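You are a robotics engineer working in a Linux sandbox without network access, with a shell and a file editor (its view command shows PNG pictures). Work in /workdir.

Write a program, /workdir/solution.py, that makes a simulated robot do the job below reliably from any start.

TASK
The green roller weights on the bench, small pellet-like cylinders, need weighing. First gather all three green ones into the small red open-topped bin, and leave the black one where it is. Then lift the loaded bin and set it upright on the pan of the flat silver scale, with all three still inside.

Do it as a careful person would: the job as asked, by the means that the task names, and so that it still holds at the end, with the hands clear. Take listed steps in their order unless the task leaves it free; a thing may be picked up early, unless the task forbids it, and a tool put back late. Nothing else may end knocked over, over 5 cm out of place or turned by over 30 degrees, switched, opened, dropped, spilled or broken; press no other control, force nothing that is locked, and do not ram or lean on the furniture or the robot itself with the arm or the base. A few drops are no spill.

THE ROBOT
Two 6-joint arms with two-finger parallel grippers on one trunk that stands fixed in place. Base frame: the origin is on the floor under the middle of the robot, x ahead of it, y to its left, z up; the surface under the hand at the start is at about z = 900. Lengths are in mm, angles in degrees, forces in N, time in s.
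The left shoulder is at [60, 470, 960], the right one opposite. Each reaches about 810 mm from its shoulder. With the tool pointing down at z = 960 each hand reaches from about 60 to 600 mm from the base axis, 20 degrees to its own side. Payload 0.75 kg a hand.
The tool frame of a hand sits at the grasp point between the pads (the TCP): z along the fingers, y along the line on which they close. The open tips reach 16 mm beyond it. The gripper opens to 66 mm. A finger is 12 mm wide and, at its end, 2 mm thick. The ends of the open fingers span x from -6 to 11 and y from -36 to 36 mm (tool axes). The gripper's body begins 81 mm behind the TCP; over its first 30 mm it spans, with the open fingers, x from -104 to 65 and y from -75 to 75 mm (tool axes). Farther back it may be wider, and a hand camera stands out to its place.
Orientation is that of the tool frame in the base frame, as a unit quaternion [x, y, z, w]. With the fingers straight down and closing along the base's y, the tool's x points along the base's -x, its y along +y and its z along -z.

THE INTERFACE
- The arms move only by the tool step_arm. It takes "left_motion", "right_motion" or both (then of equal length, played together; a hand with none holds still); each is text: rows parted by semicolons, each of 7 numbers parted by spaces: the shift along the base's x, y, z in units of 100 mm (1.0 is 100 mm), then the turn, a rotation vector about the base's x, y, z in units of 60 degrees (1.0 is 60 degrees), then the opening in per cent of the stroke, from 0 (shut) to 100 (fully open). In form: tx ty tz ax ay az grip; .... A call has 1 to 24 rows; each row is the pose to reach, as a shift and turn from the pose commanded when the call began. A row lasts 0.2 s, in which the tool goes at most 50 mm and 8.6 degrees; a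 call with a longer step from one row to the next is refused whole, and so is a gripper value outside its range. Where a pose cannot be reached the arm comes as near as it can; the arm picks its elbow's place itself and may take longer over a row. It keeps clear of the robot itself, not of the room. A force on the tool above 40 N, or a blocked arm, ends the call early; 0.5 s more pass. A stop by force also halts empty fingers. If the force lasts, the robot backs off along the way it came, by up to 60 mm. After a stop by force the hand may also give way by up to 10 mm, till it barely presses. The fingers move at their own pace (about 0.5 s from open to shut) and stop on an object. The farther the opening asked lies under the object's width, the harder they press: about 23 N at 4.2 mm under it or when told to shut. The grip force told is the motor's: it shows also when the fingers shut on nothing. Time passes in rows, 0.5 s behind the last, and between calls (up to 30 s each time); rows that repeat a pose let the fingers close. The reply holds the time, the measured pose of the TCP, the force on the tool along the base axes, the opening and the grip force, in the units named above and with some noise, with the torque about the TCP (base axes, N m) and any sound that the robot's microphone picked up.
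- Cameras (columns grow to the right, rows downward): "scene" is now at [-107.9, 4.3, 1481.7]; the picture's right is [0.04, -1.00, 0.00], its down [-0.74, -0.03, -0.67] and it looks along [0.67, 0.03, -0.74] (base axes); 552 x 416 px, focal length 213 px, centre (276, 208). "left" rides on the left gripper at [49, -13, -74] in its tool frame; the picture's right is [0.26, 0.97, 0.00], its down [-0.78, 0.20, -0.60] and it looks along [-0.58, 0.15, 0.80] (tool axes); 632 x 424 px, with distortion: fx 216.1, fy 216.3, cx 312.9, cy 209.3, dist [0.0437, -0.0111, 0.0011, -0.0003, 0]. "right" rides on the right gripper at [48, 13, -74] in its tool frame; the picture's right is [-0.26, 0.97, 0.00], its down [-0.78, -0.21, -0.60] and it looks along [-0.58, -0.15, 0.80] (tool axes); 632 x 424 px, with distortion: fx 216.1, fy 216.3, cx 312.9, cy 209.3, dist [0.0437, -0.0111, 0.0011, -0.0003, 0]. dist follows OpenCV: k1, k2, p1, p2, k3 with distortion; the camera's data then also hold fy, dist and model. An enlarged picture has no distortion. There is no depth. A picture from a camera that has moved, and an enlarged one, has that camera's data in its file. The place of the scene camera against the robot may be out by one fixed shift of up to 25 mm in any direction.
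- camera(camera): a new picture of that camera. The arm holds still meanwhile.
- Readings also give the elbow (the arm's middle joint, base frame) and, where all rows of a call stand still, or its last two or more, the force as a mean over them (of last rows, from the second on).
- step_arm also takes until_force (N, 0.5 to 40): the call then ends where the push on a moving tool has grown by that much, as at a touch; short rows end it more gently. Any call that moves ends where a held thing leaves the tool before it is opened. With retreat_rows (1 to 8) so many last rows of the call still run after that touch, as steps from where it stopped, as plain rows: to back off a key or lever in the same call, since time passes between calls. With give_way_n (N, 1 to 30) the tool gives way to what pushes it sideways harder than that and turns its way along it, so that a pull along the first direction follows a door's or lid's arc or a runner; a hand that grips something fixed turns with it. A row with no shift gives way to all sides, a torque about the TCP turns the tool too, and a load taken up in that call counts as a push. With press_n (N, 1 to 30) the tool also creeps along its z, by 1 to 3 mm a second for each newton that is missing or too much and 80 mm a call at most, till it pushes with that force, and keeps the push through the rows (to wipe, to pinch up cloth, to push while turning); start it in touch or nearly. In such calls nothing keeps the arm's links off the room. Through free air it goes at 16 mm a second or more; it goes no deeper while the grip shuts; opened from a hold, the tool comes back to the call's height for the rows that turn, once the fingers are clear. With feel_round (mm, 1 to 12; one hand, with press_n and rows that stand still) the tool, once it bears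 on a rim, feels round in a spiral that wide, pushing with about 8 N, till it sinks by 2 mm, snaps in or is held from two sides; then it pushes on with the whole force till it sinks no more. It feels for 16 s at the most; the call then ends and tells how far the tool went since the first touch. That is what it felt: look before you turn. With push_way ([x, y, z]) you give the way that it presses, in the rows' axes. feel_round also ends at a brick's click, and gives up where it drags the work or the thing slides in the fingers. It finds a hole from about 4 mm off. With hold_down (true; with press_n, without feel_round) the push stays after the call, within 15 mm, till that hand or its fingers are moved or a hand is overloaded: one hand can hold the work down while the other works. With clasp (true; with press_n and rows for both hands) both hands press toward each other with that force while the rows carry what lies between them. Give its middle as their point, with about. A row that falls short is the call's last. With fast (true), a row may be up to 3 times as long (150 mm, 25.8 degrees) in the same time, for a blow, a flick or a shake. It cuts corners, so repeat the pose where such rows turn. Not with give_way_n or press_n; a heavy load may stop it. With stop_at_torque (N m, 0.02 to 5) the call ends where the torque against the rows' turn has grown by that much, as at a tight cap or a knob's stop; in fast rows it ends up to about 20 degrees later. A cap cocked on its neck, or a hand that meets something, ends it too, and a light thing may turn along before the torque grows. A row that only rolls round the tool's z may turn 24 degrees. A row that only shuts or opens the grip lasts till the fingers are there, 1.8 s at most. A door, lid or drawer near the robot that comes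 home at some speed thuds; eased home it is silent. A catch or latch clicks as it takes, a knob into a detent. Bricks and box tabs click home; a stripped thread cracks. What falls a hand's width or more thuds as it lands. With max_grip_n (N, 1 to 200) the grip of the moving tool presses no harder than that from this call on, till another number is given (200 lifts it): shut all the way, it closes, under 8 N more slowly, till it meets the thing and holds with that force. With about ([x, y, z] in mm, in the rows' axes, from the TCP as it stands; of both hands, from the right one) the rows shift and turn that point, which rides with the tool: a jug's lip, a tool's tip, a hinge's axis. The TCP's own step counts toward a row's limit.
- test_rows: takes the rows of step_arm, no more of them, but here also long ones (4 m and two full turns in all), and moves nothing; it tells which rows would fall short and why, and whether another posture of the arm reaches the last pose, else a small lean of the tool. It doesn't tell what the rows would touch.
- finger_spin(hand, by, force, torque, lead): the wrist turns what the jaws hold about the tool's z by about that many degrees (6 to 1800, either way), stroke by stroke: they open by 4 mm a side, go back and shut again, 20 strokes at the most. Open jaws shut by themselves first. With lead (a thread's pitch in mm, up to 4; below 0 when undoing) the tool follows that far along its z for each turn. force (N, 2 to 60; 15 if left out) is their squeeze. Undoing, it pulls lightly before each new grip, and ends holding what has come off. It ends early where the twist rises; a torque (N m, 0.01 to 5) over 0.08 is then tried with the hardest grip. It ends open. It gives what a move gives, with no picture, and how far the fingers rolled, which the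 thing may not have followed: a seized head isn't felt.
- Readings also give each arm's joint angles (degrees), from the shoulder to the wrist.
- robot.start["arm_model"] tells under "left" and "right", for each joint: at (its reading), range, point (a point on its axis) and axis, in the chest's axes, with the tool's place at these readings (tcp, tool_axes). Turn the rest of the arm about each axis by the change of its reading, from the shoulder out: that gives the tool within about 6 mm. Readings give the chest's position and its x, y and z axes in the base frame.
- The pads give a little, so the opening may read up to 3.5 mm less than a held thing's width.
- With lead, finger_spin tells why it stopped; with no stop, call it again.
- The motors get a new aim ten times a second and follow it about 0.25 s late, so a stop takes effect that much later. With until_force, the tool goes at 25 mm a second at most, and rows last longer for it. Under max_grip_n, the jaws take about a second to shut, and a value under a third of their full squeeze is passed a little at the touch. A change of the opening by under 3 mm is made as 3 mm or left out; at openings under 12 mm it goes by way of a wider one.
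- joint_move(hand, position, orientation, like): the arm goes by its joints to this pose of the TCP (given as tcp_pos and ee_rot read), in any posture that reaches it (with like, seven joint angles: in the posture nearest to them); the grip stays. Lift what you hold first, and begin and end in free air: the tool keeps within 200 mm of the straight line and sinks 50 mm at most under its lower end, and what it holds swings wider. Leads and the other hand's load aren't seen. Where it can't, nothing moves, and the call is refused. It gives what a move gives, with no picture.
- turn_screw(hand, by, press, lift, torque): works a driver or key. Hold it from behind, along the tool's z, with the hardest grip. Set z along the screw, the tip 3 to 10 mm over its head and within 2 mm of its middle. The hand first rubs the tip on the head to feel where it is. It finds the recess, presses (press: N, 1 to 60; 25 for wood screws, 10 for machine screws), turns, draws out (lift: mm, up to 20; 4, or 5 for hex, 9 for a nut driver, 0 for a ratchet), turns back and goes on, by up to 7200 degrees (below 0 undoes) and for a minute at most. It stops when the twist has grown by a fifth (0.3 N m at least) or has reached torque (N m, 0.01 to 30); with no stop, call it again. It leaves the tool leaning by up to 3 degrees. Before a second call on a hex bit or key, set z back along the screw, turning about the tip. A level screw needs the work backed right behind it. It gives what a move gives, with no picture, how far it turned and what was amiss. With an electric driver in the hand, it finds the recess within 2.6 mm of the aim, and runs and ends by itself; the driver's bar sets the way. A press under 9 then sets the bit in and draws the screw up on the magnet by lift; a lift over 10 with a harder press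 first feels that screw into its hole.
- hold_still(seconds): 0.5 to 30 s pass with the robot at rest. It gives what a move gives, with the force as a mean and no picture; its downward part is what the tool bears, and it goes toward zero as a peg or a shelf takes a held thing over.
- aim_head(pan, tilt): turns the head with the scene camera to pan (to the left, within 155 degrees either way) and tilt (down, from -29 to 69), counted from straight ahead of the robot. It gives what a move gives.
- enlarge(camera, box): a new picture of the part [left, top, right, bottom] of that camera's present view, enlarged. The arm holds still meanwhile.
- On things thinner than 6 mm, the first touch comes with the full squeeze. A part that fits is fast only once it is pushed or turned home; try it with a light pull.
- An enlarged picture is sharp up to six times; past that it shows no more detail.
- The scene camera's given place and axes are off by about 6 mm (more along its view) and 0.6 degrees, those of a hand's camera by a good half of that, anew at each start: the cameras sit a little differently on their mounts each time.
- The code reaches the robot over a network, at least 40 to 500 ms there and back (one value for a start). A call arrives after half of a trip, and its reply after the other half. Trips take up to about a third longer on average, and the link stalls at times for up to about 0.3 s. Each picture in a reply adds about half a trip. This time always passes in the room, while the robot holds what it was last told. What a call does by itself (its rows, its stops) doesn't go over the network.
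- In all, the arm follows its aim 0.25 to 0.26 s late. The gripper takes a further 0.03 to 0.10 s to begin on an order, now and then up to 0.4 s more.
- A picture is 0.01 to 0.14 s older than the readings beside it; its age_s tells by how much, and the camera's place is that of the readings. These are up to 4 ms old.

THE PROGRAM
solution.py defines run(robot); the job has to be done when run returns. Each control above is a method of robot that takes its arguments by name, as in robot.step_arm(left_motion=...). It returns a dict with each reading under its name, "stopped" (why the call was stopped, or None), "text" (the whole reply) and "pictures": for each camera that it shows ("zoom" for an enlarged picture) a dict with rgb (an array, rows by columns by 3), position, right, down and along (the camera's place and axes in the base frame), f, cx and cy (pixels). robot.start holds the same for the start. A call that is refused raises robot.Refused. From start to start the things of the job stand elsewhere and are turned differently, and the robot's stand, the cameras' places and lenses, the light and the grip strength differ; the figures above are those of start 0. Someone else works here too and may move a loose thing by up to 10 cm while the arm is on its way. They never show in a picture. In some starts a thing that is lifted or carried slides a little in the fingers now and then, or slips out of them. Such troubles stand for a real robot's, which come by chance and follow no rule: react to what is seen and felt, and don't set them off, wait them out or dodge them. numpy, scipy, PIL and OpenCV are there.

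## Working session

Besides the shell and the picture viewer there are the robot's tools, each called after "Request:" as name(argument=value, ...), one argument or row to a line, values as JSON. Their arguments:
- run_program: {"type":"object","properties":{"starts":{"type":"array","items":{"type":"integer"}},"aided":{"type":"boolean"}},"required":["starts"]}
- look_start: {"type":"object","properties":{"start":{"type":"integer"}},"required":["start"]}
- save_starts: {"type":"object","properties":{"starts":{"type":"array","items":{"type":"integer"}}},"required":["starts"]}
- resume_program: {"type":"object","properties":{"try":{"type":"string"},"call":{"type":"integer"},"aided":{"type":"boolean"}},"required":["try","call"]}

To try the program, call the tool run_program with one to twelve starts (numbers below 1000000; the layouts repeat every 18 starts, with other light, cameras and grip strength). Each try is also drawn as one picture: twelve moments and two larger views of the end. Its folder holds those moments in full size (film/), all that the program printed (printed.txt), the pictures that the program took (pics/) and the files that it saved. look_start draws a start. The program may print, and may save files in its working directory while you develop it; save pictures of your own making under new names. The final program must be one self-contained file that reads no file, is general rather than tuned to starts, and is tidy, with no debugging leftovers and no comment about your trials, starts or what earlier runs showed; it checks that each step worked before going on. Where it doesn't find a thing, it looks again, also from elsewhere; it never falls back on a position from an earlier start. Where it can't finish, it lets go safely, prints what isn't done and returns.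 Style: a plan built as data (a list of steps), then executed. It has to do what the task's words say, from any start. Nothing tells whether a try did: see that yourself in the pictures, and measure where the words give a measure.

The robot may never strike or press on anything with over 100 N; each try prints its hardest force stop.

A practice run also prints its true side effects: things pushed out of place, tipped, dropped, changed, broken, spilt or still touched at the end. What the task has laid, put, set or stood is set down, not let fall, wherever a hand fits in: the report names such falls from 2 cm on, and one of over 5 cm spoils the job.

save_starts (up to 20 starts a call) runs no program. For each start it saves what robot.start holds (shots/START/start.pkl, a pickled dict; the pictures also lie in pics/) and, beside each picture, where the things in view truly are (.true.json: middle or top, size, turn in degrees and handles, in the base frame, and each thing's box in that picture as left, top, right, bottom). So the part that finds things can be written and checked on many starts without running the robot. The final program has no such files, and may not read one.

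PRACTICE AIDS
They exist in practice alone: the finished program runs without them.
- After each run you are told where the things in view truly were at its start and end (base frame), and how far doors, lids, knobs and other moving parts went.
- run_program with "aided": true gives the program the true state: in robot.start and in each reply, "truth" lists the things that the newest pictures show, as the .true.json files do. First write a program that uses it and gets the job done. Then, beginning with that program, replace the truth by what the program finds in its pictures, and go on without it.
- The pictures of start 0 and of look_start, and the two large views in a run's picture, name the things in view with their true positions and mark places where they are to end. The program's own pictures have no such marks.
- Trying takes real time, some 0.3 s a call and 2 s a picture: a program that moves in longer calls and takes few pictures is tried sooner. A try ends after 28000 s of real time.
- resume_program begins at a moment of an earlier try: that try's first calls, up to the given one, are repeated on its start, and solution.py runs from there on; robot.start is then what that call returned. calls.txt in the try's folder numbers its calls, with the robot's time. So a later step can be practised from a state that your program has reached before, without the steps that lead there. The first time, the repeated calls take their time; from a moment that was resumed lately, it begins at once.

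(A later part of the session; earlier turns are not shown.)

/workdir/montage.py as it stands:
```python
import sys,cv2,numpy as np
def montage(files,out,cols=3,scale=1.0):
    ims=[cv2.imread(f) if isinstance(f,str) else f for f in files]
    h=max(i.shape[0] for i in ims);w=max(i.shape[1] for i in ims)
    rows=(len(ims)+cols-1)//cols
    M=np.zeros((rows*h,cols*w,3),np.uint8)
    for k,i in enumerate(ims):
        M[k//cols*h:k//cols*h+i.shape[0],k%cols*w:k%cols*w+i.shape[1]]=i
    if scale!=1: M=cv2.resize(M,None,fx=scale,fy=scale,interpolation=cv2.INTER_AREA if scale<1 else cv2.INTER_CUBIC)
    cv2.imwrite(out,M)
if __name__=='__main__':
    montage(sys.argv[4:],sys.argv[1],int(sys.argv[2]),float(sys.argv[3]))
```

```bash
cd /workdir; cat dev/lib.py; cat dev/pnp.py | head -60; ls runs; cat dev/t_find.py; cat dev/e3.py
```

```text
import numpy as np, pickle, cv2
from scipy.spatial.transform import Rotation as R
def ori(yaw,tilt,roll=0):
    return R.from_euler('z',yaw,degrees=True)*R.from_euler('y',-tilt,degrees=True)*R.from_euler('z',roll,degrees=True)*R.from_quat([0,1,0,0])
SH={'left':np.array([60,470,960.]),'right':np.array([60,-470,960.])}
def azim(h,p): return np.degrees(np.arctan2(p[1]-SH[h][1],p[0]-SH[h][0]))
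class Bot:
    def __init__(s,robot):
        s.robot=robot; s.r=robot.start; s.log=[('start',{},robot.start,None)]
        s.cmd={h:[np.array(s.r[h+'_tcp_pos'],float),R.from_quat(s.r[h+'_ee_rot'])] for h in SH}
        s.grip={h:100 for h in SH}
    def call(s,name,**k):
        r=getattr(s.robot,name)(**k)
        if 'left_tcp_pos' in r: s.r=r
        s.log.append((name,k,r,{h:(s.cmd[h][0].copy(),s.cmd[h][1].as_quat()) for h in SH}))
        return r
    def go(s,h,p=None,Rm=None,g=None,hold=2,step=30,**kw):
        p=s.cmd[h][0] if p is None else np.array(p,float); Rm=s.cmd[h][1] if Rm is None else Rm
        if g is not None: s.grip[h]=g
        g=s.grip[h]
        d=p-s.cmd[h][0]; rv=(Rm*s.cmd[h][1].inv()).as_rotvec()
        n=int(max(1,np.ceil(np.linalg.norm(d)/step),np.ceil(np.degrees(np.linalg.norm(rv))/8)))
        n=min(n,24-hold)
        L=[list(d*(i/n)/100)+list(np.degrees(rv)*(i/n)/60)+[g] for i in list(range(1,n+1))+[n]*hold]
        s.cmd[h]=[p,Rm]
        r=s.call('step_arm',**{h+'_motion':';'.join(' '.join('%.5f'%x for x in r) for r in L)},**kw)
        s.show(h)
        return r
    def show(s,h):
        r=s.r;p,Rm=s.cmd[h]
        print(h[0],'cmd',np.round(p),'err',np.round(r[h+'_tcp_pos']-p,1),np.round(np.degrees((R.from_quat(r[h+'_ee_rot'])*Rm.inv()).as_rotvec()),1),'F',r[h+'_contact_force'],'w',r[h+'_grip_width'],r[h+'_grasp_force'],'t',r['time_s'],r['stopped'] or '')
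    def save(s): pickle.dump(s.log,open('log.pkl','wb'))
    def zoom(s,pic,P,half):
        d=np.array(P)-pic['position'];z=d@pic['along']
        u=pic['cx']+pic['f']*(d@pic['right'])/z;v=pic['cy']+pic['f']*(d@pic['down'])/z
        w=pic['f']*half/z
        return s.call('enlarge',camera='scene',box=[int(u-w),int(v-w*.75),int(u+w),int(v+w*.75)])
import sys; sys.path.insert(0,'dev'); sys.path.insert(0,'.')
from vis0 import *
from montage import montage
log=pickle.load(open(sys.argv[1],'rb'))
import layouts
L=layouts.layout(int(sys.argv[2]))
V,E=binEdges()
Rb=R.from_euler('z',L['bin']['yaw'],degrees=True); cb=np.r_[L['bin']['centre'][:2],900]
Vw=Rb.apply(V)+cb
def dense(f):
    return np.concatenate([np.linspace(Vw[a],Vw[b],12) for a,b in zip(f,f[1:]+f[:1])])
ims=[]
for name,k,r,cmd in log:
    for h,pic in r.get('pictures',{}).items():
        if h not in('left','right') or name=='start': continue
        v=View(pic); rd=last; v.pivot=np.array(rd[h+'_tcp_pos'])
        f=cv2.GaussianBlur(v.rgb.astype(np.float32),(0,0),0.7)
        red=(f[...,0]-f[...,1:].max(2))/(f[...,0]+f[...,1:].max(2)+15)
        isred=red>0.25
        blue=(f[...,2]-f[...,0])/(f[...,2]+f[...,0]+10)>0.12
        brass=((f[...,0]-f[...,2])/(f[...,0]+f[...,2]+10)>0.25)&(f[...,1]>0.65*f[...,0])&(f[...,0]>f[...,1]*1.0)
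        lab,n=ndi.label(ndi.binary_fill_holes(ndi.binary_closing(brass)))
        cents=[np.array(ndi.center_of_mass(lab==i)[::-1]) for i in range(1,n+1) if 12<(lab==i).sum()<900]
        cents=np.array(cents).reshape(-1,2)
        e=np.zeros(6)
        tops=np.array([np.r_[g['centre'][:2],917] for g in L['greens']+[L['black']]])
        for rng in (35,25,15,8,4,3):
            m=np.zeros((v.h,v.w),np.uint8)
            for fc in FACES: cv2.fillPoly(m,[np.round(v.project(dense(fc),e)).astype(np.int32)],1)
            PP=[];N=[];T=[]
            for a,b in E:
                P=np.linspace(Vw[a],Vw[b],int(np.linalg.norm(Vw[a]-Vw[b])/4)+3)[1:-1]
                u=v.project(P,e); t=v.project(P+(Vw[b]-Vw[a])*0.01,e)-u; t/=np.linalg.norm(t,axis=1)[:,None]+1e-9
                for p,uu,tt in zip(P,u,t):
                    if not(5<uu[0]<v.w-6 and 5<uu[1]<v.h-6): continue
                    n=np.array([-tt[1],tt[0]]); g=lambda q:m[int(round(q[1])),int(round(q[0]))]
                    if g(uu+2.5*n)==g(uu-2.5*n): continue
                    if g(uu+2.5*n): n=-n
                    ss=np.arange(-rng,rng+.1,.5); q=uu+ss[:,None]*n
                    pr=ndi.map_coordinates(red,q.T[::-1],order=1,mode='nearest')-0.25
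                    i=np.where((pr[:-1]>0)&(pr[1:]<=0))[0]
                    if not len(i): continue
                    i=i[np.argmin(abs(ss[i]))]; s0=ss[i]+.5*pr[i]/(pr[i]-pr[i+1]); o=uu+(s0+4)*n
                    if not(0<o[0]<v.w-1 and 0<o[1]<v.h-1) or not blue[int(o[1]),int(o[0])]: continue
                    PP.append(p);N.append(n);T.append(uu+s0*n)
            PP=np.array(PP).reshape(-1,3);N=np.array(N).reshape(-1,2);T=np.array(T).reshape(-1,2)
            ut=v.project(tops,e); pairs=[(i,np.argmin(np.linalg.norm(cents-u,axis=1))) for i,u in enumerate(ut) if len(cents) and np.linalg.norm(cents-u,axis=1).min()<rng*1.0]
            def res(e):
                o=[((v.project(PP,e)-T)*N).sum(1)] if len(PP) else []
                for i,j in pairs: o.append(3*(v.project(tops[i],e)[0]-cents[j]))
                return np.concatenate(o+[e*np.r_[[.1]*3,[.2]*3]])
            s=least_squares(res,e,loss='soft_l1',f_scale=max(1,rng/5)); e=s.x
        Rt=R.from_quat(rd[h+'_ee_rot'])
        az=np.degrees(np.arctan2(v.pivot[1]-(470 if h=='left' else -470),v.pivot[0]-60)); Ra=R.from_euler('z',-az,degrees=True)
        print(h[0],np.round(v.pivot),'J',np.round(rd[h+'_joint angles'])[[1,3,4,5,6]],'d(rad,tan,z)',np.round(Ra.apply(e[:3]),1),'rot',np.round(Ra.apply(e[3:]),1),len(PP),len(pairs),'%.2f'%np.median(abs(s.fun)))
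        im=v.rgb[...,::-1].copy()
        for fc in FACES: cv2.polylines(im,[np.round(v.project(dense(fc),e)).astype(np.int32)],True,(0,255,255))
        for u in v.project(tops,e): cv2.circle(im,tuple(np.clip(u,-999,9999).astype(int)),3,(255,0,255),-1)
        ims.append(im)
    if 'left_tcp_pos' in r: last=r
002_start0
003_start0
004_start1
004_start11
004_start2
004_start4
import sys,pickle,time; sys.path.insert(0,'.')
exec(open('src/a_head.py').read()+open('src/b_vision.py').read()+open('src/c_find.py').read())
from montage import montage
import layouts
np.set_printoptions(precision=1,suppress=True)
inr=lambda p:200<p[0]<760 and abs(p[1])<600
for s in range(18):
    d=pickle.load(open(f'shots/{s}/start.pkl','rb')); o=[]
    for h in('left','right'):
        tool=Pose(np.array(d[h+'_tcp_pos']),Rotation.from_quat(d[h+'_ee_rot']).as_matrix())
        p=fit_fingertips(View(d['pictures'][h],camera_of(d['pictures'][h])),tool,66)
        o.append(None if p is None else tool.to_own(p.place))
    print(s,*o,end='; ')
print()
for s in (1,2,4,11):
    log=pickle.load(open(f'runs/004_start{s}/log.pkl','rb')); L=layouts.layout(s)
    Z=[r['pictures']['zoom'] for n,k,r,c in log if n=='enlarge'][:3]
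    V=[View(p,camera_of(p)) for p in Z]
    for v in (V[0],V[2]):
        t=time.time(); b,m=search_bin(v,900,inr); b=fit_bin(v,b,[20,20,20,3,3,5],(4,3)); tb=np.r_[L['bin']['centre'][:2],900]
        print(s,'bin',b.place-tb,'yaw %.1f lean %.1f match %.3f %.3f t %.1f'%(wrapped(heading(b.axes[:,0])-L['bin']['yaw']),b.lean,m,bin_match(v,b),time.time()-t))
        if v is V[0]: off=tb-b.place
    for v in V: v.camera=v.camera.shifted(off)
    t=time.time(); sc,m=search_scale(V[1],900,np.arange(200,800,4.),np.arange(-600,600,4.)); print('  scale',sc.to_base([18,0,0])-L['pan']['top'],'%.1f %.2f %.1f'%(heading(sc.axes[:,0]),m,time.time()-t))
    t=time.time(); G=find_green_rollers(V[2],lambda p:900,inr); T=np.array([g['centre'] for g in L['greens']])
    print('  green',[(g.place-T[apart(T,g.place).argmin()],round(float(m),2),is_lying(g)) for g,m in G],'%.1f'%(time.time()-t))
    print('  other',[g.place-L['black']['centre'] for g in find_other_rollers(V[2],900,inr)])
def run(robot):
    b=Bot(robot); b.show=lambda h:None
    b.go('right',[250,-400,1150],ori(0,0))
    h='left'
    b.go(h,[250,400,1150],ori(0,0))
    b.call('aim_head',pan=5,tilt=45)
    pic=b.call('camera',camera='scene')['pictures']['scene']
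    T={t['name']:t for t in b.log[-1][2]['truth']['things']} if isinstance(b.log[-1][2]['truth'],dict) else {t['name']:t for t in b.log[-1][2]['truth']}
    b.zoom(pic,T['parts bin']['centre'],110)
    b.zoom(pic,T['parts scale']['centre'],170)
    b.zoom(pic,np.array(T['parts bin']['centre'])+[0,-60,0],330)
    if abs(T['parts bin']['yaw']-166)<2:
        b.go(h,[330,200,1130],ori(-45,30))
        P=np.array([330,-50,1130.])
        for roll,g in ((0,100),(0,35),(90,35)):
            x=pic['position']-P; x[1]=0; x/=np.linalg.norm(x); z=np.array([0,-1.,0])
            Rm=R.from_matrix(np.c_[x,np.cross(z,x),z])*R.from_euler('z',roll,degrees=True)
            b.go(h,P,Rm,g,hold=3)
            b.zoom(pic,b.r[h+'_tcp_pos']-Rm.apply([0,0,60]),150)
            print(b.r[h+'_tcp_pos'],b.r[h+'_joint angles'])
    b.save()
```

View /workdir/start0/pics/000_scene.png

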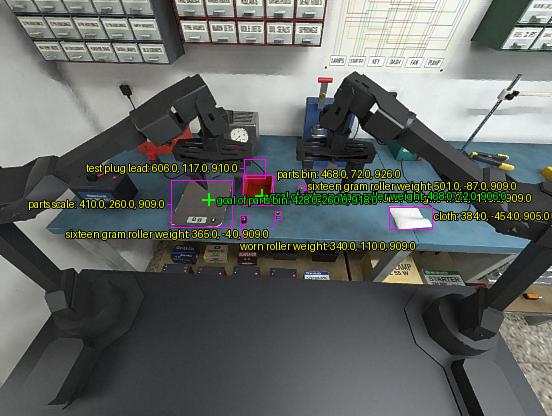

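```bash
cd /workdir; df -h . | tail -1; ls runs/004_start1 runs/004_start1/pics | head -30; head -12 runs/004_start1/calls.txt | cut -c1-200; cat runs/004_start1/pics/*zoom.json | head -c 600; python3 - <<'E'
import pickle
log=pickle.load(open('runs/004_start1/log.pkl','rb'))
for n,k,r,c in log[1:7]: print(n,[x for x in r.keys()], r.get('stopped'))
print(log[1][2]['text'][:700])
E
```

```text
/dev/vda        252G  1.5G   80G   2% /
runs/004_start1:
calls.txt
film
film.png
log.pkl
pics
printed.txt
solution.py

runs/004_start1/pics:
000_left.json
000_left.png
000_right.json
000_right.png
000_scene.json
000_scene.png
005_scene.json
005_scene.png
006_zoom.json
006_zoom.png
007_zoom.json
007_zoom.png
008_zoom.json
008_zoom.png
012_zoom.json
012_zoom.png
014_zoom.json
014_zoom.png
017_zoom.json
017_zoom.png
1 3.0 s step_arm
2 6.2 s step_arm
3 7.4 s aim_head
4 7.5 s camera
5 7.7 s enlarge
6 7.8 s enlarge
7 8.0 s enlarge
8 10.6 s step_arm
9 14.8 s step_arm
10 14.9 s enlarge
11 16.6 s step_arm
12 16.6 s enlarge
{"position": [-104.4, 9.0, 1487.1], "right": [0.0871, -0.9962, 0.0], "down": [-0.7052, -0.0617, -0.7063], "along": [0.7037, 0.0615, -0.7079], "f": 1993.2, "cx": 228.2, "cy": 230.1, "age_s": 0.025}{"position": [-104.4, 9.0, 1487.1], "right": [0.0871, -0.9962, 0.0], "down": [-0.7052, -0.0617, -0.7064], "along": [0.7037, 0.0615, -0.7079], "f": 1266.9, "cx": 528.6, "cy": 156.5, "age_s": 0.042}{"position": [-104.4, 9.0, 1487.1], "right": [0.0871, -0.9962, 0.0], "down": [-0.7052, -0.0617, -0.7064], "along": [0.7037, 0.0615, -0.7079], "f": 667.4, "cx": 209.5, "cy": 212.9, "age_s": 0.026}{"position": step_arm ['stopped', 'text', 'time_s', 'left_tcp_pos', 'left_ee_rot', 'left_contact_force', 'left_mean force', 'left_ft_torque', 'left_grip_width', 'left_grasp_force', 'left_joint angles',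 'left_elbow', 'right_tcp_pos', 'right_ee_rot', 'right_contact_force', 'right_mean force', 'right_ft_torque', 'right_grip_width', 'right_grasp_force', 'right_joint angles', 'right_elbow', "right joints allow a turn about the tool's z of", 'chest position', 'chest axes', 'head pan, tilt', 'truth', 'pictures'] None
step_arm ['stopped', 'text', 'time_s', 'left_tcp_pos', 'left_ee_rot', 'left_contact_force', 'left_mean force', 'left_ft_torque', 'left_grip_width', 'left_grasp_force', 'left_joint angles', 'left_elbow', 'right_tcp_pos', 'right_ee_rot', 'right_contact_force', 'right_mean force', 'right_ft_torque', 'right_grip_width', 'right_grasp_force', 'right_joint angles', 'right_elbow', "left joints allow a turn about the tool's z of", 'chest position', 'chest axes', 'head pan, tilt', 'truth', 'pictures'] None
aim_head ['stopped', 'text', 'time_s', 'left_tcp_pos', 'left_ee_rot', 'left_contact_force', 'left_ft_torque', 'left_grip_width', 'left_grasp_force', 'left_joint angles', 'left_elbow', 'right_tcp_pos', 'right_ee_rot', 'right_contact_force', 'right_ft_torque', 'right_grip_width', 'right_grasp_force', 'right_joint angles', 'right_elbow', 'chest position', 'chest axes', 'head pan, tilt', 'truth', 'pictures'] None
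camera ['stopped', 'text', 'taken', 'truth', 'pictures'] None
enlarge ['stopped', 'text', '7.36 times; it has an f, cx and cy of its own', 'truth', 'pictures'] None
enlarge ['stopped', 'text', '4.68 times; it has an f, cx and cy of its own', 'truth', 'pictures'] None
time_s: 3.0
left_tcp_pos: [278.6, 83.2, 1138.7]
left_ee_rot: [0.001, 1.0, 0.005, -0.003]
left_contact_force: [-6.2, 11.7, -11.9]
left_mean force: [-7.71, 13.07, -11.83]
left_ft_torque: [-0.23, -0.14, -0.01]
left_grip_width: 66.0
left_grasp_force: 0.1
left_joint angles: [60.6, 23.8, 0.0, 41.0, 0.0, 116.0, 60.5]
left_elbow: [145.9, 317.0, 1211.0]
right_tcp_pos: [252.1, -400.8, 1153.4]
right_ee_rot: [0.002, 1.0, 0.004, 0.0]
right_contact_force: [8.3, 4.8, 7.0]
right_mean force: [9.2, 4.3, 7.59]
right_ft_torque: [0.05, -0.4, -0.07]
right_grip_width: 66.0
right_grasp_force: 0.1
right_joint angles: [19.4, -26.3, 0.0, 97.3, 0.4, 108.9, 19.7]
right_elbow: [-15.1, -496.0, 1254.9]
right joints allow a
```

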